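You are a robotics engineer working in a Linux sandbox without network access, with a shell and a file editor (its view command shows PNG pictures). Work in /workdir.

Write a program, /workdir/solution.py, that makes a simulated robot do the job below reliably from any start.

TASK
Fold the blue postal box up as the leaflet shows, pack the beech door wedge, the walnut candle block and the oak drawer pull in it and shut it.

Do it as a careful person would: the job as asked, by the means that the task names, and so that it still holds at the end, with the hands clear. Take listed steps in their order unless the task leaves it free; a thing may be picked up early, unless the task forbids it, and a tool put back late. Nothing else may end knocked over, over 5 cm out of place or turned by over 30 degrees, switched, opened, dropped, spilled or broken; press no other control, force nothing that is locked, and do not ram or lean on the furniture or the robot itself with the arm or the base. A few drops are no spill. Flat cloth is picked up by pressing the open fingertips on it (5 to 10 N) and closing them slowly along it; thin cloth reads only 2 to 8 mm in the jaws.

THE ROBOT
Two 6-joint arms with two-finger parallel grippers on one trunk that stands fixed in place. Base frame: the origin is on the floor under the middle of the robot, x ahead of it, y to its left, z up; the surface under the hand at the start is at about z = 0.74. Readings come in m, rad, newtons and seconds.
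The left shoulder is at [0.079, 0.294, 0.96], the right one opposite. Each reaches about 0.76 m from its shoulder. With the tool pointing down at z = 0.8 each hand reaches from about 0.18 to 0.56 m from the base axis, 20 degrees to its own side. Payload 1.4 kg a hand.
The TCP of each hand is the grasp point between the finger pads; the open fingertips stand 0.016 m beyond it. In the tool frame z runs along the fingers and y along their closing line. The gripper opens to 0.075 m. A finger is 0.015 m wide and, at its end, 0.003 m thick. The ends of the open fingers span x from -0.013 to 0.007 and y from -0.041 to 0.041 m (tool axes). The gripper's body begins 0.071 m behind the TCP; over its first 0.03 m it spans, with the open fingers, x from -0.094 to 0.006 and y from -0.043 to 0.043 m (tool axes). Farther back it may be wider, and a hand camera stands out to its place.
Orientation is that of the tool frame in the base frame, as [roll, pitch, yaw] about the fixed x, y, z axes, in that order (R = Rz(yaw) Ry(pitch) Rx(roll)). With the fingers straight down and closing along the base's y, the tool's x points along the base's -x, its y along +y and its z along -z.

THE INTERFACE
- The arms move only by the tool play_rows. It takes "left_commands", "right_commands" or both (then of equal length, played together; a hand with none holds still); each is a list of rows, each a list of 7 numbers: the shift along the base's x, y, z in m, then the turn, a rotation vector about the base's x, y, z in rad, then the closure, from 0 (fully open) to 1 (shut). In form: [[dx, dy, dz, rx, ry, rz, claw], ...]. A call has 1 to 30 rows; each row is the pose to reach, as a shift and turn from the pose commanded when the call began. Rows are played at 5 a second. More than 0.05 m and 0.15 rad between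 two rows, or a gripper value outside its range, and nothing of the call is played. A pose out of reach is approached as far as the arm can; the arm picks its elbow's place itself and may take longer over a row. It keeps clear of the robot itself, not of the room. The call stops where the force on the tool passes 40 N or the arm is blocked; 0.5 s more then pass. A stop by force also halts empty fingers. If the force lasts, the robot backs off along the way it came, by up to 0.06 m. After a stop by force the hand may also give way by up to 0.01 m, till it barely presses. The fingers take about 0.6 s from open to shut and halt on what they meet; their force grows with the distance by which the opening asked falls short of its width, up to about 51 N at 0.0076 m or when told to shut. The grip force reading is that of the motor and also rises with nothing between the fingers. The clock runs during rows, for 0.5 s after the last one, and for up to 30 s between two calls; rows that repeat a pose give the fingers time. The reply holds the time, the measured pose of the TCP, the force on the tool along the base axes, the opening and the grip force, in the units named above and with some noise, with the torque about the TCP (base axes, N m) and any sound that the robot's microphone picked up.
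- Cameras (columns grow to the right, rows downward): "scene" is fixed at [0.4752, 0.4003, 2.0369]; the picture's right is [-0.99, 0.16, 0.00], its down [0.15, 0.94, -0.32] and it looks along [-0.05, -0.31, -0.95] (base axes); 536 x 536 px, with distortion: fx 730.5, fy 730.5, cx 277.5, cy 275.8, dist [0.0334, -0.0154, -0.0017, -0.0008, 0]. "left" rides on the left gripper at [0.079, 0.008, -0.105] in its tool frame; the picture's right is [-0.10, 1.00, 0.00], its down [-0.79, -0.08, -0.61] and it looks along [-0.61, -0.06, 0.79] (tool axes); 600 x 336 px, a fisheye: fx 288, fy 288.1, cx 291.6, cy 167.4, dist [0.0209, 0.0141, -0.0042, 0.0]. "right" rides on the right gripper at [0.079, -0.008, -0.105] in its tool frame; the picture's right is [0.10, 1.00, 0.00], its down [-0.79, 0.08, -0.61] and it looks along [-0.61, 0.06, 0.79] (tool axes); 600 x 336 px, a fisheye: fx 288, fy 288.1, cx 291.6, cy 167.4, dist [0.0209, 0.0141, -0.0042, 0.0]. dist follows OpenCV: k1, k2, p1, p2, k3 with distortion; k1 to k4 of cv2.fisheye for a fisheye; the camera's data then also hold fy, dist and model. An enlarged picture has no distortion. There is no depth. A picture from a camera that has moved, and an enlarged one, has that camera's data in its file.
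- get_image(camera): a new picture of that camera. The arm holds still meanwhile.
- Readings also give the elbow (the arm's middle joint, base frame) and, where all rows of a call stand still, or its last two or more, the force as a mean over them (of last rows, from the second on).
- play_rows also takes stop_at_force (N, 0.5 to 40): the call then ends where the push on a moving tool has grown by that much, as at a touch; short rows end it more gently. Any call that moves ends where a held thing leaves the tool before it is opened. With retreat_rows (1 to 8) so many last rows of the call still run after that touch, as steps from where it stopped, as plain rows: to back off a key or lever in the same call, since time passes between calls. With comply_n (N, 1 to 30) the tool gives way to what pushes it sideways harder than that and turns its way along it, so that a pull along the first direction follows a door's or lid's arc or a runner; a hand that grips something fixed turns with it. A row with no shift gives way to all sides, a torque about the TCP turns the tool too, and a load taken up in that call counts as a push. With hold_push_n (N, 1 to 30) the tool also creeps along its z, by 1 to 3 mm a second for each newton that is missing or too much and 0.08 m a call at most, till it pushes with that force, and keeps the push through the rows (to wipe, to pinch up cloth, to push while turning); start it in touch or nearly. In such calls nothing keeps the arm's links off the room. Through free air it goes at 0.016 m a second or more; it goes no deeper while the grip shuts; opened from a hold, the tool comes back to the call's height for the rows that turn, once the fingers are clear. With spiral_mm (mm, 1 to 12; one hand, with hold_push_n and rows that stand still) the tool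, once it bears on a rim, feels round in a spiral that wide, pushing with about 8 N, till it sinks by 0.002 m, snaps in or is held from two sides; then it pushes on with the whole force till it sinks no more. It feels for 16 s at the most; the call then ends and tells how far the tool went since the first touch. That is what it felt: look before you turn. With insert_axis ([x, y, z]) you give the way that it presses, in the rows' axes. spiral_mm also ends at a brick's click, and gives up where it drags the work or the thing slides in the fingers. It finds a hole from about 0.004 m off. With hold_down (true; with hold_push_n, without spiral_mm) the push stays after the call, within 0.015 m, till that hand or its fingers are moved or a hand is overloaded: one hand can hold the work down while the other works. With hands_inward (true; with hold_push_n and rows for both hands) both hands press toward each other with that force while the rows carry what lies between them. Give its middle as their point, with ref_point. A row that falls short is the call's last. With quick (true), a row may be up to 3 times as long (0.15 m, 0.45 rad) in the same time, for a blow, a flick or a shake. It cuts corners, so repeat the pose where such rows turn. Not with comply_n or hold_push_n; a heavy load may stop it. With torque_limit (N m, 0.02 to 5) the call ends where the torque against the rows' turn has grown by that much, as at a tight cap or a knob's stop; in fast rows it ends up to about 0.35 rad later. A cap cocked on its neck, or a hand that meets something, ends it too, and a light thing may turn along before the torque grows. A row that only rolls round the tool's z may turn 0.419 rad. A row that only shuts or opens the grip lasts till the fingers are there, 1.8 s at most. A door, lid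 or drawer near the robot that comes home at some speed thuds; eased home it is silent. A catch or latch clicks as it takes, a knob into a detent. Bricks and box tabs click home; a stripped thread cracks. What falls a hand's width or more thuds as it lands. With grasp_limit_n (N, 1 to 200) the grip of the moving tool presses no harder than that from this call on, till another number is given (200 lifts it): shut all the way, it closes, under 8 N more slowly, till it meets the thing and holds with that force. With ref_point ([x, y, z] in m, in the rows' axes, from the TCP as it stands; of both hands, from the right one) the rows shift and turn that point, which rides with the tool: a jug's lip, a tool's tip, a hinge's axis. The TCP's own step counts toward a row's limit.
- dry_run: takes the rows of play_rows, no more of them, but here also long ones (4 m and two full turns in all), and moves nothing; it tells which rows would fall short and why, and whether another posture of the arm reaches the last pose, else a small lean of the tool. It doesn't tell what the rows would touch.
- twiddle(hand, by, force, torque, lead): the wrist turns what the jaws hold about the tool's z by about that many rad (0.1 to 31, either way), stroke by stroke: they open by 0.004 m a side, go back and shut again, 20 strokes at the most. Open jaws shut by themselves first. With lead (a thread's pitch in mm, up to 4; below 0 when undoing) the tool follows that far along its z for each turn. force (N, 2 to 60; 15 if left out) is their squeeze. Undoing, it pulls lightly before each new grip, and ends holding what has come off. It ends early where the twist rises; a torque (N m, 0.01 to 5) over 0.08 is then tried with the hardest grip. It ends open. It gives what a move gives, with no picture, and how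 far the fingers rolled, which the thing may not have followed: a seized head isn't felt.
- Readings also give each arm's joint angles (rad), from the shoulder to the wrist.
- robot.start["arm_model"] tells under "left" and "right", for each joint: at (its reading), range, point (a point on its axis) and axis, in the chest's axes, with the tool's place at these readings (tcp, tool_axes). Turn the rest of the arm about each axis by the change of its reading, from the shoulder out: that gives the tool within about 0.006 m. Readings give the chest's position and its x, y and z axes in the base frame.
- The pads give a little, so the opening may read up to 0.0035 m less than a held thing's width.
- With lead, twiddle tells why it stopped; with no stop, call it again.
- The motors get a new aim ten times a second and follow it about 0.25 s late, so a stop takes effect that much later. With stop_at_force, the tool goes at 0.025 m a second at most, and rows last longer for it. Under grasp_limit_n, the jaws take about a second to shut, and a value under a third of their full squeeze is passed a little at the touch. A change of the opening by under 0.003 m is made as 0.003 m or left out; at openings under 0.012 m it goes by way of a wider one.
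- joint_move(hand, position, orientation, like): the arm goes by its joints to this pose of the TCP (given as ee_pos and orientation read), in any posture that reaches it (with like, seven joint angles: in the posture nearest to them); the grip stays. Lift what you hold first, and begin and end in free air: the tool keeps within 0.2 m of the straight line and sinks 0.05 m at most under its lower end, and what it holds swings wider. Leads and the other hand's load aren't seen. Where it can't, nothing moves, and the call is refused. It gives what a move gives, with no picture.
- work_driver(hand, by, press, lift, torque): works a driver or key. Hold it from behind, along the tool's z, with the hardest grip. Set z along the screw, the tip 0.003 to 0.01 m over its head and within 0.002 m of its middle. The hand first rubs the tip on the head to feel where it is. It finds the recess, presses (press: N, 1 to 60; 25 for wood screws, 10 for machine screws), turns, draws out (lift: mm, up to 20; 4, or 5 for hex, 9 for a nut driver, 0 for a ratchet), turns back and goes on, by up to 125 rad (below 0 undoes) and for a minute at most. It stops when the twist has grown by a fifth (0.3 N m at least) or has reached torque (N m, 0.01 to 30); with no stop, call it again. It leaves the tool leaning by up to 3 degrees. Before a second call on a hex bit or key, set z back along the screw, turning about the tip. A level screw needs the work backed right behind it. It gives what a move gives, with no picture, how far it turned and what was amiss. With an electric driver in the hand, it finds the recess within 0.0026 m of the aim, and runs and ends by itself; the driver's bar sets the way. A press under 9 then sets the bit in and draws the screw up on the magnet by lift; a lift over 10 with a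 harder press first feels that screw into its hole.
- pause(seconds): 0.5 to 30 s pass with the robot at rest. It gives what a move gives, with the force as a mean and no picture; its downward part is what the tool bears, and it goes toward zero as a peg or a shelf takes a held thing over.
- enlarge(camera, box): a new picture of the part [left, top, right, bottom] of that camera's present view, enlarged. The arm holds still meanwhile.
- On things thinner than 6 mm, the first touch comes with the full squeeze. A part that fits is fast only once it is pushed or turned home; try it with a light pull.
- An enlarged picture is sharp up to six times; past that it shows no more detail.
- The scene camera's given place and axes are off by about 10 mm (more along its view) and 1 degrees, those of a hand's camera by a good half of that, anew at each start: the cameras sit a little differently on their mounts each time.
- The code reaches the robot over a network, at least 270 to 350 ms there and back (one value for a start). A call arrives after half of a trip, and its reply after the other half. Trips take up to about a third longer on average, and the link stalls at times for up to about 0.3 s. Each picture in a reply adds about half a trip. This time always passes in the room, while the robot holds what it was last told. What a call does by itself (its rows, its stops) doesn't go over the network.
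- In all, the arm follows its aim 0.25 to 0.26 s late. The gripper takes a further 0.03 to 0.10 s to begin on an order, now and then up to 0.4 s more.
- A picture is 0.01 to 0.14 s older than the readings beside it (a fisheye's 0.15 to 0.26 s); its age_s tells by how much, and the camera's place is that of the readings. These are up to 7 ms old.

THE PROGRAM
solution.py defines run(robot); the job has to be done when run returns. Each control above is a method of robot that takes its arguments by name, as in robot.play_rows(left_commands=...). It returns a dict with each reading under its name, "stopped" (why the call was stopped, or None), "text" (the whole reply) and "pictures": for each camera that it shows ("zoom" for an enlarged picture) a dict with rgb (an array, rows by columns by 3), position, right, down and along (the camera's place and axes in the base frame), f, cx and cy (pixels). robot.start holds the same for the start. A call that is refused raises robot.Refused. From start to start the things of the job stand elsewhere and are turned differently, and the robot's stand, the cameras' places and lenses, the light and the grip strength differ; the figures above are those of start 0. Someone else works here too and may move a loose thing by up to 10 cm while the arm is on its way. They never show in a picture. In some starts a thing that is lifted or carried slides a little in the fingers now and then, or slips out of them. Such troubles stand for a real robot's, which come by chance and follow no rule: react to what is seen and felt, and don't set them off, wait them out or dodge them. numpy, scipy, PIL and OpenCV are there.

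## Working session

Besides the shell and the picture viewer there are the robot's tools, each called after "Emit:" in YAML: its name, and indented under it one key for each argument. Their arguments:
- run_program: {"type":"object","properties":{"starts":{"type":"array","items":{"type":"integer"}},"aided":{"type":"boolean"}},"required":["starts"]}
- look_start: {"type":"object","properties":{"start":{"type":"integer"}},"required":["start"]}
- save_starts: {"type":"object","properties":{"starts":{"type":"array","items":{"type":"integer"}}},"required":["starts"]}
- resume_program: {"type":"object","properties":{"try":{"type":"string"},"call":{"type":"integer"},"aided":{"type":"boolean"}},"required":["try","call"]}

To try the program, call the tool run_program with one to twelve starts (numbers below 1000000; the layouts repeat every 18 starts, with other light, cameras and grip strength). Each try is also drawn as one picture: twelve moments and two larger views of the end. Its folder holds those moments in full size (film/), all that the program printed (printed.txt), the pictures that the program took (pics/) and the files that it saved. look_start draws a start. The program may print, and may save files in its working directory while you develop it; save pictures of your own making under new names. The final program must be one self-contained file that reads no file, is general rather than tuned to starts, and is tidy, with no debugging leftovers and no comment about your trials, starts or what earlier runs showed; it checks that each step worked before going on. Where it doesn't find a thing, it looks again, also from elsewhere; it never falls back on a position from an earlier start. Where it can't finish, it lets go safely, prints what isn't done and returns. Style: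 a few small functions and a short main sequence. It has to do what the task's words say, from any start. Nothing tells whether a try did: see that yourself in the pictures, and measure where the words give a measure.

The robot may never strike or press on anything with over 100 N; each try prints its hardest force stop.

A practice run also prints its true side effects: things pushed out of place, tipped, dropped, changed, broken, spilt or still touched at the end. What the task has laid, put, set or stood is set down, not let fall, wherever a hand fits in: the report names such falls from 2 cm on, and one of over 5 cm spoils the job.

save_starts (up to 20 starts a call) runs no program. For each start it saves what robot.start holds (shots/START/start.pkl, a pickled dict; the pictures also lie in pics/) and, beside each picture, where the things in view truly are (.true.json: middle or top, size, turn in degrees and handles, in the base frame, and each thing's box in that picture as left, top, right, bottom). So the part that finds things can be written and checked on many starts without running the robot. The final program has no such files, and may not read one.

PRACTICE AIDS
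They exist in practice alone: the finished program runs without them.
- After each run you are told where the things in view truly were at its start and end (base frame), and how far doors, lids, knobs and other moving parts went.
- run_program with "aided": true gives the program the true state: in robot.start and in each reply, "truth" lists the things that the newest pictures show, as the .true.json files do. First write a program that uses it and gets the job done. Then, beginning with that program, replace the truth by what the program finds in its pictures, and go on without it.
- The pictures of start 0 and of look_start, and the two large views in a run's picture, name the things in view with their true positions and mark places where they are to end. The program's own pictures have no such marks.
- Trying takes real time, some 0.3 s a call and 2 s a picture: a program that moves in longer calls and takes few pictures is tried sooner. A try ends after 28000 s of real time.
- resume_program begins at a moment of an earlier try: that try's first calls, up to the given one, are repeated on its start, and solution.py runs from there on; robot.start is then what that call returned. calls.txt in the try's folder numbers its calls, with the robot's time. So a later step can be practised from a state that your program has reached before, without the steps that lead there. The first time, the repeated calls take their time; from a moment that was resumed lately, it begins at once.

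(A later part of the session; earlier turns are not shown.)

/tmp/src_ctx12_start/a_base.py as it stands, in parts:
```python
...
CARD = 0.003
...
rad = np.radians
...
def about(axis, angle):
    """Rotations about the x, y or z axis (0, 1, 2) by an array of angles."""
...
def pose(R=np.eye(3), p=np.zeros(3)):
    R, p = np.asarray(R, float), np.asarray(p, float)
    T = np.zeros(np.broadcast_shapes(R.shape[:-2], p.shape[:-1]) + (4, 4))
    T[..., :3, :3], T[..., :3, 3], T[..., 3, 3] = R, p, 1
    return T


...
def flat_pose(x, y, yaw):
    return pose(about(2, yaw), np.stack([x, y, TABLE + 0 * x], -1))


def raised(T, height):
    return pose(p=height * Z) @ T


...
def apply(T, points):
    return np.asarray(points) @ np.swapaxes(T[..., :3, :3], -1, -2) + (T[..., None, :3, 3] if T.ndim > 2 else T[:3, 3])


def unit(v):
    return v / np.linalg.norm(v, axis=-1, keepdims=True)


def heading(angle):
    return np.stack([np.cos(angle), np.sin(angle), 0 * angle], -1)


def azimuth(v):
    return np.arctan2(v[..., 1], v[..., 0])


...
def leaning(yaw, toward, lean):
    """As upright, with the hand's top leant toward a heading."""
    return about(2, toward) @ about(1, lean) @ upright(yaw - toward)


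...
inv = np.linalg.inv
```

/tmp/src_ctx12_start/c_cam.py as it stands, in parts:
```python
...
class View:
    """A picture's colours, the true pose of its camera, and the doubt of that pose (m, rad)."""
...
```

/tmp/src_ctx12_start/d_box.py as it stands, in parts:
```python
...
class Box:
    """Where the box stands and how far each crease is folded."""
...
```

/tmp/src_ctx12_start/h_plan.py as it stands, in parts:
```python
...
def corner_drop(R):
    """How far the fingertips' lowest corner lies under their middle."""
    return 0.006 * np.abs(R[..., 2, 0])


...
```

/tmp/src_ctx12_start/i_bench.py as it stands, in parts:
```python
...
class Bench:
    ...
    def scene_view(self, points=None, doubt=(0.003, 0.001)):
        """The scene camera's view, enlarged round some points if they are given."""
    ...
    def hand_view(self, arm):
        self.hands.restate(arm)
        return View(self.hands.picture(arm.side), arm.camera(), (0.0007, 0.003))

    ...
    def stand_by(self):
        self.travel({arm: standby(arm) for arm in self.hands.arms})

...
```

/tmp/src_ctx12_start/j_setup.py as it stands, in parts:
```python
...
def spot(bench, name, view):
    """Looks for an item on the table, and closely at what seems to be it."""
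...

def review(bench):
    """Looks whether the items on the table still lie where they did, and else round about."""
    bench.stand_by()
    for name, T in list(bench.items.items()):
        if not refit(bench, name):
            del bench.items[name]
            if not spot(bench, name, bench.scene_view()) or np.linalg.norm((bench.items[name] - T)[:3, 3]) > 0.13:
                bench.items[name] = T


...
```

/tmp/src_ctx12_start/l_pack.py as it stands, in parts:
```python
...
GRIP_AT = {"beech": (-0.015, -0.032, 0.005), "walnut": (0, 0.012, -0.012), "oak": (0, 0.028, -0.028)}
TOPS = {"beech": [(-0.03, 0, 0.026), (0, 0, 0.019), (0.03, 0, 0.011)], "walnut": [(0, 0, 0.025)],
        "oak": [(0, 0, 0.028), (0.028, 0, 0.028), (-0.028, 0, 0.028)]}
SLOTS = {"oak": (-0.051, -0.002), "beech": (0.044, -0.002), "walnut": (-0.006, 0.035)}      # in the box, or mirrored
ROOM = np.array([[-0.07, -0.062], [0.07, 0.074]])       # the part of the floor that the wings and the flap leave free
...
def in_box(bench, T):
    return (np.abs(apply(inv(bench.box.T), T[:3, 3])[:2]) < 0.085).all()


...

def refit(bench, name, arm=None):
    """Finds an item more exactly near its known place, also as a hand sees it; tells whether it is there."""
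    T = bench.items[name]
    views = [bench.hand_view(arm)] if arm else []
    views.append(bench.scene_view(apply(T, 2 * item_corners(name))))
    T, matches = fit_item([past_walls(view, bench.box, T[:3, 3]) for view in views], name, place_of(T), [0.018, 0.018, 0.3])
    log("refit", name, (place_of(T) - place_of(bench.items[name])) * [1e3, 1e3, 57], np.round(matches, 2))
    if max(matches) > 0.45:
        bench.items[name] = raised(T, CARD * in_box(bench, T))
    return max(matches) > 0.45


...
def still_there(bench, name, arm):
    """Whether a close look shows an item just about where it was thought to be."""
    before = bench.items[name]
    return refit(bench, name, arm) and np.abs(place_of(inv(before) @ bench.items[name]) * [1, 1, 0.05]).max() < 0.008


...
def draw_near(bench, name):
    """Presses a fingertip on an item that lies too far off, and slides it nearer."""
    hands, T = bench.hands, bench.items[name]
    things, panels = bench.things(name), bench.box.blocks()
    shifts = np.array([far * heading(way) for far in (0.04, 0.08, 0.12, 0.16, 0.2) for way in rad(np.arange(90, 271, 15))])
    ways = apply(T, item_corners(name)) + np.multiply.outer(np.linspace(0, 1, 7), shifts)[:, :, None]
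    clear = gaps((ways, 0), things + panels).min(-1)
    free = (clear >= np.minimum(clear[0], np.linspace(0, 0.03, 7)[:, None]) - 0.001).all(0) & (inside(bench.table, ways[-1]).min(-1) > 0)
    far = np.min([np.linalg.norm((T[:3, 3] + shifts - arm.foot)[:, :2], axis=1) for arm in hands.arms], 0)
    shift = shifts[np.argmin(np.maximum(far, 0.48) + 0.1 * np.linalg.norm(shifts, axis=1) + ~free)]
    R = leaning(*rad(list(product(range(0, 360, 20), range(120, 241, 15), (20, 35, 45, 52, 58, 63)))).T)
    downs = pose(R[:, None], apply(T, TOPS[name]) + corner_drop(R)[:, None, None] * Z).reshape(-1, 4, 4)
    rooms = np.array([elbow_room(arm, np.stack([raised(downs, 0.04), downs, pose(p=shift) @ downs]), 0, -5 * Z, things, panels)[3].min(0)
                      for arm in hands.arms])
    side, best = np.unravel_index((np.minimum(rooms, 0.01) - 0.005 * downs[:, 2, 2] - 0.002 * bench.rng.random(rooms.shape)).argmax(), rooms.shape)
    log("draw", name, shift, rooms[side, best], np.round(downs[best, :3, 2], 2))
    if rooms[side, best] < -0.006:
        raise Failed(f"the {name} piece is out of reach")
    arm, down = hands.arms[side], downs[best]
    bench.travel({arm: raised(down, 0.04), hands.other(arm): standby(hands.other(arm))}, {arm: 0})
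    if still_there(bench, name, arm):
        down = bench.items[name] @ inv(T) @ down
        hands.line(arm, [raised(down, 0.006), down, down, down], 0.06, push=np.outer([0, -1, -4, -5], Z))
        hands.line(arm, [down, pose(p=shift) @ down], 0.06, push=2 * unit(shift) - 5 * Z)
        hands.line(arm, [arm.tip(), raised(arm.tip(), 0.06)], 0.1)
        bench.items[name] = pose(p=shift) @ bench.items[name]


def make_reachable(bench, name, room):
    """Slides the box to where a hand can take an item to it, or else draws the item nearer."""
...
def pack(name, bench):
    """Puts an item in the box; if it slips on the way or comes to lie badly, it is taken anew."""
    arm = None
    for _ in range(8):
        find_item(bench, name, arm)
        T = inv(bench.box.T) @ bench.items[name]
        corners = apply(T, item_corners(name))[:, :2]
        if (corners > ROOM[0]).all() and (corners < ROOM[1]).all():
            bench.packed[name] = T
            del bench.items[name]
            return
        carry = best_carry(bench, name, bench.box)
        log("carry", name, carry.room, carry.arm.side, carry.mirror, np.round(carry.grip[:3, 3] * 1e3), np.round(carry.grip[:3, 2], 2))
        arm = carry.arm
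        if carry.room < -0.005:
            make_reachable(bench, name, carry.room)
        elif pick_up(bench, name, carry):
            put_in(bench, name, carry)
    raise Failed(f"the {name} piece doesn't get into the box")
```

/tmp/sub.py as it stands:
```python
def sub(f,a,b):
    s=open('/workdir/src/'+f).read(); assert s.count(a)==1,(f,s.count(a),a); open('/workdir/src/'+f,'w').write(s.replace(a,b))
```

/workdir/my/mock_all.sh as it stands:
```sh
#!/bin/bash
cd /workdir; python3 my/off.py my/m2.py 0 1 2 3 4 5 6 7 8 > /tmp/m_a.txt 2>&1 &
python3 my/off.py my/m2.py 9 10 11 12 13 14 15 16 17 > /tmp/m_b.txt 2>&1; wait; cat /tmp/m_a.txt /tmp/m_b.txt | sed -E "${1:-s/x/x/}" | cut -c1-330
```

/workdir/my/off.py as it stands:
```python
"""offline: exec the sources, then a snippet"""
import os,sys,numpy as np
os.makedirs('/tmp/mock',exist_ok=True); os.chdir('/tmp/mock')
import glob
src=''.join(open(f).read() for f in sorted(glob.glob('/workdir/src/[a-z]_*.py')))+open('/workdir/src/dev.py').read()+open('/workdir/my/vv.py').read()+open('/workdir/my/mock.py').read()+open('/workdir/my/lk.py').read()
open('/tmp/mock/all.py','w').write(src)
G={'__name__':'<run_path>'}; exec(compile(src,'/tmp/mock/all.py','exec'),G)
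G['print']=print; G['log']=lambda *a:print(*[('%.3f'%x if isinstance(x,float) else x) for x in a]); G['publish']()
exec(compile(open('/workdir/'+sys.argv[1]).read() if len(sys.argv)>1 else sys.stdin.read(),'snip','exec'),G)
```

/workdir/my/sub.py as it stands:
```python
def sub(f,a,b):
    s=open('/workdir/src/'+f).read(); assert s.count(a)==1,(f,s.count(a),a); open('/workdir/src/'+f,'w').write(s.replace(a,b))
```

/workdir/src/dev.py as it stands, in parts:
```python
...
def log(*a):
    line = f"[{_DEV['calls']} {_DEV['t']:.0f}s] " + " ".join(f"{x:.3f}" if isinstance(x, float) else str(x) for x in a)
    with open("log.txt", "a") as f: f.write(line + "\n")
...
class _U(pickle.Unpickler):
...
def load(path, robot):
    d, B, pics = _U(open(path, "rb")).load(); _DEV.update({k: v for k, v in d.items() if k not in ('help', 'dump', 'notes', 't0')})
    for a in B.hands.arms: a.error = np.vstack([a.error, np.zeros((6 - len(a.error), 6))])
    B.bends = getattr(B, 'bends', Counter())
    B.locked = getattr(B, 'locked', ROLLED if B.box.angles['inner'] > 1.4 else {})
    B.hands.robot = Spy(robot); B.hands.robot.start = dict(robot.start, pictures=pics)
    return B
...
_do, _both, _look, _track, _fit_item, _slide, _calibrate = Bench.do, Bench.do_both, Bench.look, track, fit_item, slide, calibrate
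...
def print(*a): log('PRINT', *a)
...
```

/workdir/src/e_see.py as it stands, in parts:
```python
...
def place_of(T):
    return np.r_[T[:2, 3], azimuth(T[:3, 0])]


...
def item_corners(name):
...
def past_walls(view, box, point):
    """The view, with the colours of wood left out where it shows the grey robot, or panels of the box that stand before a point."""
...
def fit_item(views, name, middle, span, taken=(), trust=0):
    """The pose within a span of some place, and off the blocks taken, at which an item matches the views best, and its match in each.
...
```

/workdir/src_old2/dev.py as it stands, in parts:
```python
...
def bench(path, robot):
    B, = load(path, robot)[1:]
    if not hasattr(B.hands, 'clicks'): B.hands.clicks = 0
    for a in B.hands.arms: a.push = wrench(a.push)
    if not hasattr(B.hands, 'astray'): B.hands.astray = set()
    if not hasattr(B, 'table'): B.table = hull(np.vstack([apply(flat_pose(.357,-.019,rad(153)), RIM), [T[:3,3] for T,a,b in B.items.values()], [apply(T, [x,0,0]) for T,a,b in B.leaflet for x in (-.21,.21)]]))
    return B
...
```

```bash
cd /workdir; for s in 0 3 5 6 7 16; do echo == $s; awk '/STEP 7/,/STEP 10/' runs/068_start$s/log.txt | grep -E 'refit|item err|carry|held|draw|PRINT|SLIDE|in box|spot' | cut -c1-130 | sed -E 's/ +/ /g' | head -40; done | head -150
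```

```text
== 0
[425 1015s] STEP 7 packing the drawer pull
[426 1015s] item err oak [ 1. -1. -180.] [(0.754, 0)]
[426 1015s] refit oak [0. 0. 0.] [0.78]
[426 1015s] carry oak 0.006 left -1 [ 8. -0. 8.] [ 0.64 -0. -0.77]
[429 1021s] item err oak [ 6. -0. 179.] [(0.754, 0)]
[429 1021s] refit oak [-4.5 0.75 -1.492] [0.8 0.12]
[432 1029s] held 21.300
[443 1044s] item err oak [ -8. -1. 180.] [(0.757, 0)]
[443 1044s] refit oak [ -0.004 -12.747 -0. ] [0.93 0.06]
[444 1044s] item err beech [ 1. 1. -0.] [(0.754, 0)]
[444 1044s] refit beech [0. 0. 0.] [0.83]
[444 1044s] carry beech 0.003 left -1 [-40. 0. 8.] [-0.64 0. -0.77]
[447 1049s] item err beech [ 3. 2. -0.] [(0.754, 0)]
[447 1049s] refit beech [-2.25 1.5 0. ] [0.67 0.15]
[450 1057s] held 31.400
[461 1072s] item err beech [-3. -0. -1.] [(0.757, 0)]
[461 1072s] refit beech [ 1.497 -3.749 0. ] [0.72 0.23]
[462 1072s] item err walnut [-2. -2. -1.] [(0.754, 0)]
[462 1072s] refit walnut [ 0. 0. -1.492] [0.91]
[462 1072s] carry walnut 0.010 left -1 [0. 2. 5.] [ 0. 0.17 -0.98]
[465 1081s] item err walnut [-2. -0. -1.] [(0.754, 0)]
[465 1081s] refit walnut [0. 1.5 0. ] [0.87 0.11]
[468 1088s] held 53.500
[479 1105s] item err walnut [ 2. 0. -2.] [(0.757, 0)]
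[479 1105s] refit walnut [-3. -1.497 -1.492] [0.34 0.71]
== 3
[398 920s] STEP 7 packing the drawer pull
[399 920s] item err oak [-5. 1. -1.] [(0.754, 0)]
[399 920s] refit oak [ 0.75 -0.75 0. ] [0.57]
[399 920s] carry oak 0.010 left -1 [ 2. -0. 5.] [ 0.17 -0. -0.98]
[402 926s] item err oak [-6. -1. 1.] [(0.754, 0)]
[402 926s] refit oak [-2.25 -0.75 1.492] [0.81 0.51]
[405 933s] held 21.300
[416 946s] item err oak [ 3. -0. -0.] [(0.757, 0)]
[416 946s] refit oak [ 0.747 -5.999 0. ] [0.87 0.81]
[417 946s] item err beech [2. 3. 0.] [(0.754, 0)]
[417 946s] refit beech [0. 0. 0.] [0.71]
[417 946s] carry beech -0.010 left -1 [-4. -1. 12.] [-0.77 -0.11 -0.63]
[417 946s] draw beech [-0.104 0.06 0. ] 0.012 [ 0.5 -0.29 -0.82]
[420 957s] item err beech [1. 4. 0.] [(0.754, 0)]
[420 957s] refit beech [ 0. -0.75 0. ] [0.54 0.64]
[425 966s] item err beech [103. -24. -23.] [(0.754, 0)]
[425 966s] refit beech [ 23.253 15.75 -22.384] [0.14 0.12]
[429 974s] item err beech [ 182. 319. -123.] [(0.754, 0)]
[429 974s] in box beech 0.262
[430 974s] item err beech [1. 3. 1.] [(0.754, 0)]
[430 974s] spot beech [0.738 0.214 2.644] 0.713
[430 974s] carry beech -0.002 left -1 [-4. -1. 12.] [-0.77 -0.11 -0.63]
[433 982s] item err beech [ 2. 3. -1.] [(0.754, 0)]
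[433 982s] refit beech [ 0. 0.75 -1.492] [0.73 0.73]
[436 990s] held 31.200
[448 1004s] item err beech [-5. 1. 1.] [(0.757, 0)]
[448 1004s] refit beech [ 1.504 -9.75 0. ] [0.78 0.76]
[449 1004s] item err walnut [ 2. 1. -178.] [(0.754, 0)]
[449 1004s] refit walnut [0. 0.75 2.985] [0.91]
[449 1004s] carry walnut 0.006 left -1 [ 6. -0. 7.] [ 0.5 -0. -0.87]
[452 1009s] item err walnut [ 2. 1. -180.] [(0.754, 0)]
[452 1009s] refit walnut [ 0. 0. -1.492] [0.72 0.82]
[455 1017s] held 53.600
[466 1031s] item err walnut [ 2. -2. -176.] [(0.757, 0)]
[466 1031s] refit walnut [1.498 4.5 4.477] [0.57 0.63]
== 5
[391 886s] STEP 7 packing the drawer pull
[395 892s] item err oak [249. 251. -35.] [(0.754, 0)]
[395 892s] in box oak 0.243
[397 897s] in box oak 0.187
[399 904s] in box oak 0.255
[399 904s] spot oak [0.279 0.482 1.152] 0.525
[399 904s] carry oak 0.009 left -1 [0. 0. 4.] [ 0. 0. -1.]
[403 914s] item err oak [ -2. 2. 179.] [(0.754, 0)]
[403 914s] refit oak [ 3.75 -2.25 -11.938] [ 0.82 -0.02]
[405 914s] item err oak [ -2. 1. -179.] [(0.754, 0)]
[405 914s] refit oak [-0.75 0. 1.492] [ 0.85 -0.05]
[405 914s] carry oak 0.009 left -1 [0. 0. 4.] [ 0. 0. -1.]
[408 918s] item err oak [ -3. -0. 179.] [(0.754, 0)]
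[408 918s] refit oak [-0.75 1.5 -1.492] [0.8 0.14]
[411 925s] held 21.100
[422 942s] item err oak [ -1. 0. 180.] [(0.757, 0)]
[422 942s] refit oak [-3.751 0.005 -0. ] [0.85 0.42]
[423 942s] item err beech [-0. 0. -0.] [(0.754, 0)]
[423 942s] refit beech [0. 0. 0.] [0.74]
[423 942s] carry beech 0.007 left -1 [-11. -0. 6.] [ 0.34 -0. -0.94]
[426 949s] item err beech [4. 1. 1.] [(0.754, 0)]
[426 949s] refit beech [1.5 3.75 1.492] [0.48 0.21]
[429 956s] held 31.400
[440 972s] item err beech [3. 0. 1.] [(0.757, 0)]
[440 972s] refit beech [-3.75 -0.004 -0. ] [0.87 0.09]
[441 972s] item err walnut [ 1. -1. 91.] [(0.754, 0)]
[441 972s] refit walnut [0. 0. 1.492] [0.93]
[441 972s] carry walnut 0.009 left -1 [0. 4. 6.] [ 0. 0.34 -0.94]
[445 982s] item err walnut [49. 5. 86.] [(0.754, 0)]
[445 982s] refit walnut [-9. 15. -5.969] [0.25 0.38]
[447 982s] item err walnut [50. 3. 84.] [(0.754, 0)]
[447 982s] refit walnut [-10.5 13.5 -7.461] [0.28 0.4 ]
[451 987s] item err walnut [ 356. -170. -106.] [(0.754, 0)]
[451 987s] in box walnut 0.257
[452 987s] item err walnut [22. -1. 95.] [(0.754, 0)]
[452 987s] spot walnut [0.43 0.459 0.34 ] 0.450
[452 987s] carry walnut 0.009 left -1 [0. 4. 6.] [ 0. 0.34 -0.94]
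[455 993s] item err walnut [ 2. 5. 74.] [(0.754, 0)]
[455 993s] refit walnut [ 0.75 21. -20.892] [0.41 0.49]
[457 993s] item err walnut [-4. 1. 87.] [(0.754, 0)]
== 6
[447 1071s] STEP 7 packing the drawer pull
[448 1071s] item err oak [ 1. -0. 1.] [(0.754, 0)]
[448 1071s] refit oak [ 0. -0.75 0. ] [0.59]
[448 1071s] carry oak 0.009 left -1 [ 2. -0. 5.] [ 0.17 -0. -0.98]
[451 1078s] item err oak [ 2. -1. -0.] [(0.754, 0)]
[451 1078s] refit oak [ 0.75 0. -1.492] [0.78 0.34]
[454 1085s] held 21.300
[465 1103s] item err oak [-2. 1. -0.] [(0.757, 0)]
[465 1103s] refit oak [-0.747 6.003 -0. ] [0.86 0.83]
[466 1103s] item err beech [-1. 0. -1.] [(0.754, 0)]
[466 1103s] refit beech [0. 0. 0.] [0.65]
[466 1103s] carry beech 0.002 left -1 [-23. -2. 11.] [-0.64 -0.13 -0.75]
[469 1108s] item err beech [-3. 0. -1.] [(0.754, 0)]
[469 1108s] refit beech [ 0. -1.5 0. ] [0.63 0.57]
[472 1116s] held 31.200
[483 1132s] item err beech [-2. -1. 0.] [(0.757, 0)]
[483 1132s] refit beech [-0.747 -2.249 0. ] [0.83 0.68]
[484 1132s] item err walnut [ -0. 2. 180.] [(0.754, 0)]
[484 1132s] refit walnut [ 0. -0.75 0. ] [0.94]
[484 1132s] carry walnut -0.011 left -1 [-3. -1. 12.] [ 0.77 -0.11 -0.63]
[484 1132s] draw walnut [-0.141 0.141 0. ] 0.013 [ 0.68 -0.18 -0.71]
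[487 1148s] item err walnut [ -1. 3. -179.] [(0.754, 0)]
[487 1148s] refit walnut [ 0. -0.75 1.492] [0.91 0.69]
[492 1158s] item err walnut [ -1. 1. -179.] [(0.754, 0)]
[492 1158s] refit walnut [ 16.501 -12.751 -5.969] [0.84 0.9 ]
[492 1158s] carry walnut 0.009 left -1 [ 4. -0. 6.] [ 0.34 -0. -0.94]
[495 1164s] item err walnut [ -2. 2. -179.] [(0.754, 0)]
[495 1164s] refit walnut [ 0. -1.5 0. ] [0.72 0.73]
[498 1172s] held 53.600
[509 1187s] item err walnut [ -1. 3. -180.] [(0.757, 0)]
[509 1187s] refit walnut [-2.246 -2.252 0. ] [-0.05 1. ]
== 7
[406 932s] STEP 7 packing the drawer pull
[407 932s] item err oak [ 1. -6. -2.] [(0.754, 0)]
[407 932s] refit oak [ 0.75 -0.75 -1.492] [0.63]
[407 932s] carry oak 0.010 left -1 [0. 0. 4.] [ 0. 0. -1.]
[410 939s] item err oak [ 0. -3. -1.] [(0.754, 0)]
[410 939s] refit oak [0.75 3. 1.492] [0.82 0.53]
[413 946s] held 21.400
[424 961s] item err oak [-0. -1. -1.] [(0.757, 0)]
[424 961s] refit oak [-1.497 3. -1.492] [0.76 0.83]
[425 961s] item err beech [-1. 1. -0.] [(0.754, 0)]
[425 961s] refit beech [0. 0. 0.] [0.64]
[425 961s] carry beech -0.017 right -1 [-23. -0. 9.] [ 0.77 -0. -0.64]
[425 961s] draw beech [-0.077 -0.021 0. ] 0.020 [ 0.55 0.15 -0.82]
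[428 975s] item err beech [ 0. 0. -0.] [(0.754, 0)]
```

```bash
cd /workdir; cat > my/it_eval.py <<'E'
import glob
far = Box(flat_pose(np.array(5.), np.array(5.), np.array(0.)))
res = {}
for f in sorted(glob.glob('/workdir/runs/06[6-8]*/item_*.pkl')):
    views, name, middle, span, taken, T, r = _U(open(f, 'rb')).load()
    if T is None or span[2] > 1 or span[0] > .05: continue
    sym = {'beech': 2*np.pi, 'oak': np.pi, 'walnut': np.pi/2}[name]
    def err(A):
        e = place_of(inv(T) @ A); e[2] = (e[2] + sym/2) % sym - sym/2
        return np.hypot(e[0], e[1]) * 1e3 + abs(e[2]) * 30
    e0 = err(flat_pose(*middle))
    vs = [past_walls(View(*v), far, T[:3, 3]) for v in views]
    row = [e0, err(r[0])]
    for sp, tr_ in ((.018, 0), (.018, .3), (.03, .3), (.03, .15), (.042, .3)):
        A, m = _fit_item(vs, name, middle, [sp, sp, .3], (), tr_)
        row += [err(A), max(m)]
    res[f] = (name, len(vs), row)
pickle.dump(res, open('/tmp/it_eval.pkl', 'wb'))
R = np.array([r[2] for r in res.values()])
for lo, hi in ((0, 8), (8, 16), (16, 45), (45, 999)):
    S = R[(R[:, 0] >= lo) & (R[:, 0] < hi)]
    print(lo, hi, len(S), 'old>6:', (S[:, 1] > 6).sum(), [('%d/%d' % (((S[:, k] > 8) & (S[:, k+1] > .45)).sum(), (S[:, k+1] <= .45).sum())) for k in range(2, R.shape[1], 2)])
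E
time python3 my/off.py my/it_eval.py
```

```text
0 8 546 old>6: 46 ['16/32', '3/34', '3/34', '8/30', '4/33']
8 16 27 old>6: 14 ['6/6', '8/7', '9/6', '9/5', '9/6']
16 45 15 old>6: 10 ['3/3', '3/4', '2/4', '3/3', '2/4']
45 999 20 old>6: 20 ['0/20', '0/20', '0/20', '0/20', '0/20']
real	1m10.490s
user	1m8.532s
sys	0m1.003s
```

```bash
cd /workdir; python3 - <<'E'
import pickle, numpy as np
np.set_printoptions(precision=2, suppress=True, linewidth=200)
res = pickle.load(open('/tmp/it_eval.pkl','rb'))
for f,(n,k,r) in res.items():
    e0, err, m = r[0], r[6], r[7]
    if (err > 8 and m > .3) or (err <= 8 and m < .45): print(f[14:].replace('item_','').replace('.pkl',''), n, k, 'prior %.0f err %.0f m %.2f' % (e0, err, m))
E
```

```text
066_start1/0522 beech 2 prior 10 err 11 m 0.61
066_start1/0527 beech 2 prior 12 err 12 m 0.63
066_start1/0547 beech 2 prior 11 err 12 m 0.62
066_start1/0550 beech 2 prior 12 err 11 m 0.66
066_start1/0564 beech 2 prior 15 err 16 m 0.53
066_start11/0439 oak 2 prior 13 err 13 m 0.47
066_start11/0442 oak 2 prior 11 err 10 m 0.52
066_start11/0456 oak 2 prior 8 err 1 m 0.42
066_start14/0327 oak 1 prior 1 err 22 m 0.46
066_start14/0391 oak 1 prior 1 err 25 m 0.41
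066_start14/0406 oak 1 prior 2 err 6 m 0.20
066_start14/0423 oak 1 prior 1 err 1 m 0.36
066_start14/0437 oak 1 prior 2 err 1 m 0.34
066_start15/0524 walnut 2 prior 5 err 14 m 0.70
066_start4/0476 walnut 2 prior 2 err 2 m 0.41
066_start8/0121 oak 1 prior 3 err 3 m 0.45
066_start8/0189 oak 1 prior 3 err 3 m 0.44
066_start8/0486 beech 2 prior 3 err 6 m 0.43
068_start12/0456 beech 2 prior 8 err 11 m 0.60
068_start12/0513 walnut 2 prior 21 err 22 m 0.44
068_start12/0523 walnut 2 prior 20 err 21 m 0.45
068_start12/0526 walnut 2 prior 22 err 21 m 0.51
068_start12/0548 walnut 1 prior 294 err 295 m 0.41
068_start12/0551 walnut 1 prior 302 err 306 m 0.43
068_start12/0554 walnut 1 prior 293 err 295 m 0.39
068_start12/0557 walnut 1 prior 304 err 301 m 0.42
068_start16/0533 walnut 2 prior 24 err 22 m 0.50
068_start16/0555 walnut 2 prior 10 err 43 m 0.66
068_start2/0423 oak 2 prior 2 err 4 m 0.34
068_start2/0474 oak 2 prior 6 err 5 m 0.44
068_start2/0487 oak 2 prior 2 err 6 m 0.34
068_start2/0497 oak 2 prior 2 err 5 m 0.38
068_start2/0505 oak 2 prior 2 err 2 m 0.40
068_start2/0507 oak 2 prior 2 err 2 m 0.37
068_start2/0541 oak 2 prior 2 err 2 m 0.37
068_start2/0543 oak 2 prior 2 err 2 m 0.33
068_start2/0551 oak 2 prior 2 err 3 m 0.36
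068_start2/0553 oak 2 prior 2 err 4 m 0.40
068_start2/0563 oak 2 prior 2 err 9 m 0.45
068_start2/0571 oak 2 prior 2 err 3 m 0.32
068_start2/0573 oak 2 prior 2 err 3 m 0.31
068_start2/0581 oak 2 prior 2 err 4 m 0.40
068_start2/0589 oak 2 prior 2 err 10 m 0.40
068_start2/0591 oak 2 prior 2 err 6 m 0.36
068_start2/0599 oak 2 prior 2 err 12 m 0.39
068_start2/0601 oak 2 prior 2 err 4 m 0.40
068_start2/0609 oak 2 prior 3 err 2 m 0.39
068_start2/0611 oak 2 prior 3 err 4 m 0.40
068_start2/0619 oak 2 prior 1 err 2 m 0.39
068_start2/0621 oak 2 prior 1 err 1 m 0.37
068_start2/0629 oak 2 prior 2 err 11 m 0.36
068_start2/0631 oak 2 prior 2 err 10 m 0.36
068_start5/0445 walnut 2 prior 67 err 34 m 0.37
068_start5/0447 walnut 2 prior 67 err 52 m 0.34
068_start7/0451 walnut 1 prior 3 err 2 m 0.29
068_start7/0468 walnut 2 prior 3 err 8 m 0.60
```

```bash
cd /workdir; PYTHONPATH=my python3 - <<'E'
from sub import sub
sub('l_pack.py', '''TOPS = {"beech": [(-0.03, 0, 0.026), (0, 0, 0.019), (0.03, 0, 0.011)], "walnut": [(0, 0, 0.025)],
        "oak": [(0, 0, 0.028), (0.028, 0, 0.028), (-0.028, 0, 0.028)]}
''', '''# Where a leaning fingertip may press on an item: along it, how far beyond its middle as the finger points, and how high.
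TOPS = {"beech": [(-0.03, 0.004, 0.026), (0, 0.004, 0.019), (0.03, 0.004, 0.011)], "walnut": [(0, 0.031, 0.028), (0, 0.026, 0.028)],
        "oak": [(0, 0.007, 0.028), (0.02, 0.007, 0.028), (-0.02, 0.007, 0.028)]}
''')
sub('l_pack.py', '''def refit(bench, name, arm=None):
    """Finds an item more exactly near its known place, also as a hand sees it; tells whether it is there."""
    T = bench.items[name]
    views = [bench.hand_view(arm)] if arm else []
    views.append(bench.scene_view(apply(T, 2 * item_corners(name))))
    T, matches = fit_item([past_walls(view, bench.box, T[:3, 3]) for view in views], name, place_of(T), [0.018, 0.018, 0.3])
    log("refit", name, (place_of(T) - place_of(bench.items[name])) * [1e3, 1e3, 57], np.round(matches, 2))
    if max(matches) > 0.45:
        bench.items[name] = raised(T, CARD * in_box(bench, T))
    return max(matches) > 0.45
''', '''def same_place(A, B):
    return np.abs(place_of(inv(A) @ B) * [1, 1, 0.05]).max() < 0.008


def refit(bench, name, arm=None):
    """Finds an item more exactly near its known place, also as a hand sees it; tells whether it is there."""
    known = bench.items[name]
    views = [bench.hand_view(arm)] if arm else []
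    views.append(bench.scene_view(apply(known, 2 * item_corners(name))))
    T, matches = fit_item([past_walls(view, bench.box, known[:3, 3]) for view in views], name, place_of(known), [0.024, 0.024, 0.3], trust=0.3)
    log("refit", name, (place_of(T) - place_of(bench.items[name])) * [1e3, 1e3, 57], np.round(matches, 2))
    found = max(matches) > (0.35 if same_place(known, T) else 0.48)
    if found:
        bench.items[name] = raised(T, CARD * in_box(bench, T))
    return found
''')
sub('l_pack.py', '''    return refit(bench, name, arm) and np.abs(place_of(inv(before) @ bench.items[name]) * [1, 1, 0.05]).max() < 0.008
''', '''    return refit(bench, name, arm) and same_place(before, bench.items[name])
''')
sub('l_pack.py', '''    shift = shifts[np.argmin(np.maximum(far, 0.48) + 0.1 * np.linalg.norm(shifts, axis=1) + ~free)]
    R = leaning(*rad(list(product(range(0, 360, 20), range(120, 241, 15), (20, 35, 45, 52, 58, 63)))).T)
    downs = pose(R[:, None], apply(T, TOPS[name]) + corner_drop(R)[:, None, None] * Z).reshape(-1, 4, 4)
''', '''    topples = (name == "oak") * (np.abs(unit(shifts) @ T[:3, 1]) > 0.58)
    shift = shifts[np.argmin(np.maximum(far, 0.48) + 0.1 * np.linalg.norm(shifts, axis=1) + 0.5 * topples + ~free)]
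    R = leaning(*rad(list(product(range(0, 360, 20), range(120, 241, 15), (20, 35, 45, 52, 58, 63, 68)))).T)
    along, beyond, height = np.array(TOPS[name]).T[..., None, None]
    downs = pose(R, T[:3, 3] + along * T[:3, 0] + beyond * heading(azimuth(R[:, :, 2])) + (height + corner_drop(R)[:, None]) * Z).reshape(-1, 4, 4)
''')
E
grep -n "def corner_drop" -A8 src/*.py; sed -n 1,62p src/g_shape.py
```

```text
src/h_plan.py:33:def corner_drop(R):
src/h_plan.py-34-    """How far the fingertips' lowest corner lies under their middle."""
src/h_plan.py-35-    return 0.006 * np.abs(R[..., 2, 0])
src/h_plan.py-36-
src/h_plan.py-37-
src/h_plan.py-38-def elbow_room(arm, T, width, push, things, panels):
src/h_plan.py-39-    """The balls of an arm at some poses and at its aims for them, and the room that it has, in m or tens of rad."""
src/h_plan.py-40-    q, margin = arm.solve(T)
src/h_plan.py-41-    aim = q + arm.strain(q, push)


# ---------------------------------------------------------------- clearances

def beads(a, b, r0, r1, n):
    return np.linspace([*a, r0], [*b, r1], n) / 1e3


# Balls (x, y, z, radius) in the fingertips' frame that fill one finger and the rest of a hand.
FINGER = np.vstack([beads((3.5, 1, -2), (2, 4, -28), 2, 4.5, 3), beads((-3.5, 1, -2), (-22, 4, -28), 2, 4.5, 3),
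                    beads((0, 7, -42), (-29, 7, -42), 7.5, 7, 2), beads((-4, 10, -57), (-46, 10, -57), 11, 10, 3),
                    beads((-5, 12, -74), (-85, 12, -76), 12, 11, 4)])
HAND = np.vstack([beads((-7, y, -95), (-79, y, -95), 17, 17, 4) for y in (-28, 0, 28)]
                 + [beads((-44, 0, -124), (-44, 0, -194), 31, 31, 3), beads((-82, 0, -117), (-82, 0, -117), 18, 18, 1),
                    beads((5, 0, -133), (55, 0, -133), 12, 12, 3), beads((85, 0, -130), (85, 0, -130), 21, 21, 1)])
EXTREMES = [3, 11, 14, 19]       # the balls of a hand that stand out farthest
TIPS = 12                        # so many of an arm's balls, the first ones, are meant to touch things
CHEST = (np.eye(4), np.array([-0.16, -0.46, 0.79]), np.array([0.169, 0.46, 0.848]))
COLUMN = (np.eye(4), np.array([-0.09, -0.08, 0]), np.array([0.09, 0.08, 0.8]))


def hand_balls(width, T, load=Arm.load):
    """Middles and radii of the balls that fill a hand with its fingertips at T."""
    sides = np.tile([1, -1], len(FINGER))[:, None]
    hand = np.vstack([np.repeat(FINGER, 2, 0) * np.c_[sides ** 2, sides, sides ** 2, sides ** 2], HAND, load])
    spread = np.multiply.outer(width, np.vstack([sides * Y / 2, np.zeros((len(hand) - len(sides), 3))]))
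    return apply(T, hand[:, :3] + spread), hand[:, 3]


def arm_balls(arm, q, width):
    """Middles and radii of the balls that fill an arm, but for its shoulder."""
    q = q + arm.error[0]
    shoulder, elbow, fore, wrist = np.moveaxis(arm.skeleton(q)[0][..., None, :], -3, 0)
    across = heading(arm.sign * q[..., :1] + np.pi / 2)
    up, out = np.cross(unit(fore - elbow), across), np.cross(unit(wrist - fore), across)
    s = np.linspace(0, 1, 6)[:, None]
    links = np.concatenate([shoulder + (elbow - shoulder) * s[3:], elbow + (fore - elbow) * s + 0.058 * (1 - s) * up,
                            (fore + wrist) / 2, wrist + 0.052 * out], -2)
    hand, radii = hand_balls(width, arm.read(q), arm.load)
    middles = np.concatenate([hand, links], -2)
    radii = np.r_[radii, np.array([35, 40, 45, 42, 38, 35, 33, 33, 36, 34, 37]) / 1e3]
    return np.float32(apply(arm.footing(arm.error), middles)), np.float32(radii)


def gaps(balls, blocks):
    """How far each ball stays from the nearest of some blocks (pose, low corner, high corner)."""
    middles, radii = balls
    nearest = np.ones(middles.shape[:-1])
    for T, low, high in blocks:
        beyond = np.abs((middles - apply(T, (low + high) / 2)) @ T[:3, :3]) - (high - low) / 2
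        nearest = np.minimum(nearest, np.sqrt((np.maximum(beyond, 0) ** 2).sum(-1)))
    return nearest - radii


def ball_gap(a, b):
    """How far two sets of balls stay apart."""
    square = (a[0] ** 2).sum(-1)[..., :, None] + (b[0] ** 2).sum(-1)[..., None, :] - 2 * a[0] @ np.swapaxes(b[0], -1, -2)
    return ((np.sqrt(np.abs(square)) - b[1]).min(-1) - a[1]).min(-1)


def over_table(balls):
    return balls[0][..., 2] - balls[1] - TABLE
```

```bash
cd /workdir; PYTHONPATH=my python3 - <<'E'
from sub import sub
sub('j_setup.py', '''def review(bench):
    """Looks whether the items on the table still lie where they did, and else round about."""
    bench.stand_by()
    for name, T in list(bench.items.items()):
        if not refit(bench, name):
            del bench.items[name]
            if not spot(bench, name, bench.scene_view()) or np.linalg.norm((bench.items[name] - T)[:3, 3]) > 0.13:
                bench.items[name] = T
''', '''def spot_again(bench, name):
    """Looks for an item round about where it was thought to be."""
    T = bench.items.pop(name)
    if not spot(bench, name, bench.scene_view()) or np.linalg.norm((bench.items[name] - T)[:3, 3]) > 0.13:
        bench.items[name] = T


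def review(bench):
    """Looks whether the items on the table still lie where they did."""
    bench.stand_by()
    for name in list(bench.items):
        if not refit(bench, name):
            spot_again(bench, name)
''')
sub('l_pack.py', '''        bench.items[name] = pose(p=shift) @ bench.items[name]
''', '''        bench.items[name] = pose(p=shift) @ bench.items[name]
    bench.stand_by()
    spot_again(bench, name)
''')
sub('l_pack.py', '''        arm = carry.arm
        if carry.room < -0.005:
            make_reachable(bench, name, carry.room)
''', '''        arm = carry.arm if carry.room > -0.005 else None
        if arm is None:
            make_reachable(bench, name, carry.room)
''')
E
./b.sh 'auto(robot)'; time my/mock_all.sh 's/ t=.*//'
```

```text
0 (32,-5,152) | 19 -2 S(38,0,176) 19 | 19 19 13 13 | 18 | 11 | 20 10 -2 S(42,3,176) 13 | 2 S(40,3,176) 6 | o1 | b3 | w10 | 18
Traceback (most recent call last):
  File "/workdir/my/off.py", line 9, in <module>
    exec(compile(open('/workdir/'+sys.argv[1]).read() if len(sys.argv)>1 else sys.stdin.read(),'snip','exec'),G)
    ~~~~^^^^^^^^^^^^^^^^^^^^^^^^^^^^^^^^^^^^^^^^^^^^^^^^^^^^^^^^^^^^^^^^^^^^^^^^^^^^^^^^^^^^^^^^^^^^^^^^^^^^^^^^
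  File "snip", line 6, in <module>
  File "/tmp/mock/all.py", line 2538, in rehearse
    try: steps(B,first,last)
         ~~~~~^^^^^^^^^^^^^^
  File "/tmp/mock/all.py", line 2431, in steps
    if not attempt(B, step): log('FAILED', what); return False
           ~~~~~~~^^^^^^^^^
  File "/tmp/mock/all.py", line 2293, in attempt
    step(bench)
    ~~~~^^^^^^^
  File "/tmp/mock/all.py", line 2085, in pack
    make_reachable(bench, name, carry.room)
    ~~~~~~~~~~~~~~^^^^^^^^^^^^^^^^^^^^^^^^^
  File "/tmp/mock/all.py", line 2067, in make_reachable
    draw_near(bench, name)
    ~~~~~~~~~^^^^^^^^^^^^^
  File "/tmp/mock/all.py", line 2058, in draw_near
    spot_again(bench, name)
    ~~~~~~~~~~^^^^^^^^^^^^^
  File "/tmp/mock/all.py", line 1382, in spot_again
    if not spot(bench, name, bench.scene_view()) or np.linalg.norm((bench.items[name] - T)[:3, 3]) > 0.13:
           ~~~~^^^^^^^^^^^^^^^^^^^^^^^^^^^^^^^^^
  File "/tmp/mock/all.py", line 1368, in spot
    T = spot_item(view, name, [item_block(*item) for item in bench.items.items()] + bench.contents())
  File "/tmp/mock/all.py", line 582, in spot_item
    top, tones, bench = from_above(view, 0.02)
                        ~~~~~~~~~~^^^^^^^^^^^^
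  File "/tmp/mock/all.py", line 556, in from_above
    r, g, b = (np.log(np.nan_to_num(view.read(colour, top)) + 2) for colour in view.colours)
                                                                               ^^^^^^^^^^^^
AttributeError: 'NoneType' object has no attribute 'colours'
9 (36,-18,-146) | 1 S(40,-18,178) 13 4 S(38,-18,166) 12 | 19 11 8 -1000 S(44,-15,-170) 13 | 16 | -7 S(42,-15,178) 17 | 20 -6 S(36,-18,178) 3 -1000 S(42,-9,-170) 13 | 16 | o9 | b6 | w5 | 17
Traceback (most recent call last):
  File "/workdir/my/off.py", line 9, in <module>
    exec(compile(open('/workdir/'+sys.argv[1]).read() if len(sys.argv)>1 else sys.stdin.read(),'snip','exec'),G)
    ~~~~^^^^^^^^^^^^^^^^^^^^^^^^^^^^^^^^^^^^^^^^^^^^^^^^^^^^^^^^^^^^^^^^^^^^^^^^^^^^^^^^^^^^^^^^^^^^^^^^^^^^^^^^
  File "snip", line 6, in <module>
  File "/tmp/mock/all.py", line 2538, in rehearse
    try: steps(B,first,last)
         ~~~~~^^^^^^^^^^^^^^
  File "/tmp/mock/all.py", line 2431, in steps
    if not attempt(B, step): log('FAILED', what); return False
           ~~~~~~~^^^^^^^^^
  File "/tmp/mock/all.py", line 2293, in attempt
    step(bench)
    ~~~~^^^^^^^
  File "/tmp/mock/all.py", line 2085, in pack
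    make_reachable(bench, name, carry.room)
    ~~~~~~~~~~~~~~^^^^^^^^^^^^^^^^^^^^^^^^^
  File "/tmp/mock/all.py", line 2067, in make_reachable
    draw_near(bench, name)
    ~~~~~~~~~^^^^^^^^^^^^^
  File "/tmp/mock/all.py", line 2058, in draw_near
    spot_again(bench, name)
    ~~~~~~~~~~^^^^^^^^^^^^^
  File "/tmp/mock/all.py", line 1382, in spot_again
    if not spot(bench, name, bench.scene_view()) or np.linalg.norm((bench.items[name] - T)[:3, 3]) > 0.13:
           ~~~~^^^^^^^^^^^^^^^^^^^^^^^^^^^^^^^^^
  File "/tmp/mock/all.py", line 1368, in spot
    T = spot_item(view, name, [item_block(*item) for item in bench.items.items()] + bench.contents())
  File "/tmp/mock/all.py", line 582, in spot_item
    top, tones, bench = from_above(view, 0.02)
                        ~~~~~~~~~~^^^^^^^^^^^^
  File "/tmp/mock/all.py", line 556, in from_above
    r, g, b = (np.log(np.nan_to_num(view.read(colour, top)) + 2) for colour in view.colours)
                                                                               ^^^^^^^^^^^^
AttributeError: 'NoneType' object has no attribute 'colours'
real	0m36.362s
user	1m5.626s
sys	0m1.305s
```

```bash
cd /workdir; cat my/mock.py; cat my/m2.py
```

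```text
class MockRobot:
    Refused=KeyError
    def __init__(s,start={}): s.start=start; s.t=0; s.n=0; s.H=None
    def rep(s): s.n+=1; return dict(stopped=None,text='',pictures={'zoom':None,'left':None,'right':None,'scene':None},t=s.t)
    def play_rows(s,**k):
        r=s.rep()
        for a in s.H.arms:
            rows=k.get(a.side+'_commands')
            if rows is None: continue
            rows=np.array(rows); assert len(rows)<=30 and np.isfinite(rows).all()
            d=np.diff(np.vstack([np.zeros(7),rows]),axis=0); assert np.linalg.norm(d[:,:3],axis=1).max()<.05
            T=a.read(a.aim)@pose(p=[0,0,-.018]); T=pose(turn(rows[-1,3:6])@T[:3,:3],T[:3,3]+rows[-1,:3])@pose(p=[0,0,.018])
            r.update({a.side+'_joint angles':np.insert(a.goal+(a.error[3]+PLAY)*-a.way,2,0),a.side+'_grip_width':max(.075*(1-rows[-1,6]),.025*s.__dict__.get('holding',0)),a.side+'_force':[0,0,0]}); n=len(rows)
        s.t+=n*.2+.85; r['t']=s.t
        return r
    def pause(s,seconds): s.t+=seconds; return s.rep()
    def __getattr__(s,n): return lambda **k:s.rep()
def mock_mode():
    def look(B,arm=None):
        a=B.box.angles; B.guesses=[]
        for n in a:
            if n[:4]=='wing' and a[n]>rad(80): a[n]=rad(98)
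            if 'ear' in n and a[n]>rad(70): a[n]=rad(88)
        if a['inner']>1: B.hands.clicks=2; a.update(ROLLED)
        if a['lid']>1: a.update(SHUT)
        return 0
    Bench.look=look; Bench.hand_view=lambda *a:None; Bench.scene_view=lambda *a:None; _DEV['notes']=False
    globals().update(refit=lambda B,name,*a:True, holds_item=lambda arm:True, keep=lambda *a:None)
def ck(run,name):
    R=MockRobot(); B=load(glob.glob('/workdir/runs/'+(run if isinstance(run,str) else '%03d_*'%run))[0]+'/ck_%s.pkl'%name,R); R.H=B.hands; return B
def mock_bench(i,park=True):
    s=start(i); R=MockRobot(s); B=Bench(R); R.H=B.hands; b,it=truth(i); B.margin=0
    v=scene_view(i) or View(s['pictures']['scene'],camera_pose(s['pictures']['scene']))
    B.box=Box(flat_pose(*b)); B.leaflet=find_leaflet(v); B.items={n:flat_pose(*p) for n,p in it.items()}
    feet = apply(B.leaflet[0][0] @ inv(LEAFLET_FACE), [[x, y, 0] for x in (-0.21, 0.21) for y in (0, 0.15)])
    known = np.vstack([apply(B.box.T, 0.8 * B.box.corners()), feet, *(apply(T, item_corners(name)) for name, T in B.items.items())])
    B.table = find_table(v, known); B.v=v; B.known=hull(known)
    if park: B.stand_by()
    return B
def rehearse(B,first=1,last=10,verbose=False):
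    out=[]; t0=time.time(); old=log
    def lg(*a):
        if verbose: old(*a)
        if a[0]=='STEP': out.append('|')
        if a[0]=='plan' and a[1]!=['floor']: out.append('%.0f'%(a[2]*1e3))
        if a[0]=='SLIDE from': out.append('S(%.0f,%.0f,%.0f)'%tuple(a[3]*[100,100,1]))
        if a[0]=='carry': out.append('%s%.0f'%(a[1][0],a[2]*1e3))
        if a[0]=='draw': out.append('D%.0f'%(a[3]*1e3))
        if a[0]=='route' and a[3]>.003: out.append('r%.0f'%(a[3]*1e3))
        if a[0]=='FAILED': out.append('FAILED')
    globals().update(log=lg, print=lambda *a: out.append('!'+str(a[0])[:20]))
    try: steps(B,first,last)
    finally: globals().update(log=old, print=_print)
    R=getattr(B.hands.robot,'r',B.hands.robot) if isinstance(B.hands.robot,Spy) else B.hands.robot
    return ' '.join(out)+' t=%.0f calls=%d cpu=%.0f'%(R.t,R.n,time.time()-t0)
import sys
mock_mode(); lg=log
for i in map(int,sys.argv[2:]):
    log=lambda *a:None
    B=mock_bench(i); p=place_of(B.box.T)*[100,100,57.3]
    print(i,'(%.0f,%.0f,%.0f)'%tuple(p),rehearse(B),flush=True)
```

```bash
cd /workdir; sed -i 's/globals().update(refit=lambda B,name,\*a:True,/globals().update(spot_again=lambda *a:None, refit=lambda B,name,*a:True,/' my/mock.py; time my/mock_all.sh 's/ t=.*//; s/^([0-9]+) .*\| ([^|]*\|[^|]*\|[^|]*\|[^|]*)$/\1 \2/'
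```

```text
0 o1 | b3 | w10 | 18
1 o9 | b-7 D18 b-3 | w10 | 18
2 o-103 D17 o4 | b-55 D18 b9 | w-45 D10 w10 | 18
3 o9 | b-19 D14 b4 | w2 | 18
4 o8 | b9 | w10 | 18
5 o8 | b9 | w10 | 19
6 o9 | b-2 | w-18 D17 w8 | 16
7 o9 | b-14 D16 b7 | w9 | 18
8 o9 | b1 | w10 | 18
9 o9 | b6 | w5 | 17
10 o7 | b5 | w-45 D13 w9 | 16
11 o-62 D32 o2 | b-105 D-2 b-7 D0 b-10 S(42,-9,161) b10 | w-6 D19 w9 | 17
12 o5 | b-9 D12 b-10 S(52,-3,139) b9 | w-38 D16 w5 | 12 !a hand can't reach 4 !a hand can't reach 5 !a hand can't reach 7 !a hand can't reach 5 !a hand can't reach FAILED
13 o-8 S(36,-6,-143) o-2 | b10 | w10 | -1000 S(40,3,-179) 19
14 o3 | b10 | w8 | 18
15 o5 | b-207 D14 b-12 S(34,-21,-6) b5 | w5 | 18
16 o7 | b-7 D24 b-8 S(44,0,155) b9 | w-17 D14 w10 | 16
17 o5 | b-11 S(38,-15,-162) b0 | w-4 | 2 S(42,-12,-174) 16
real	3m47.333s
user	6m23.284s
sys	0m8.705s
```

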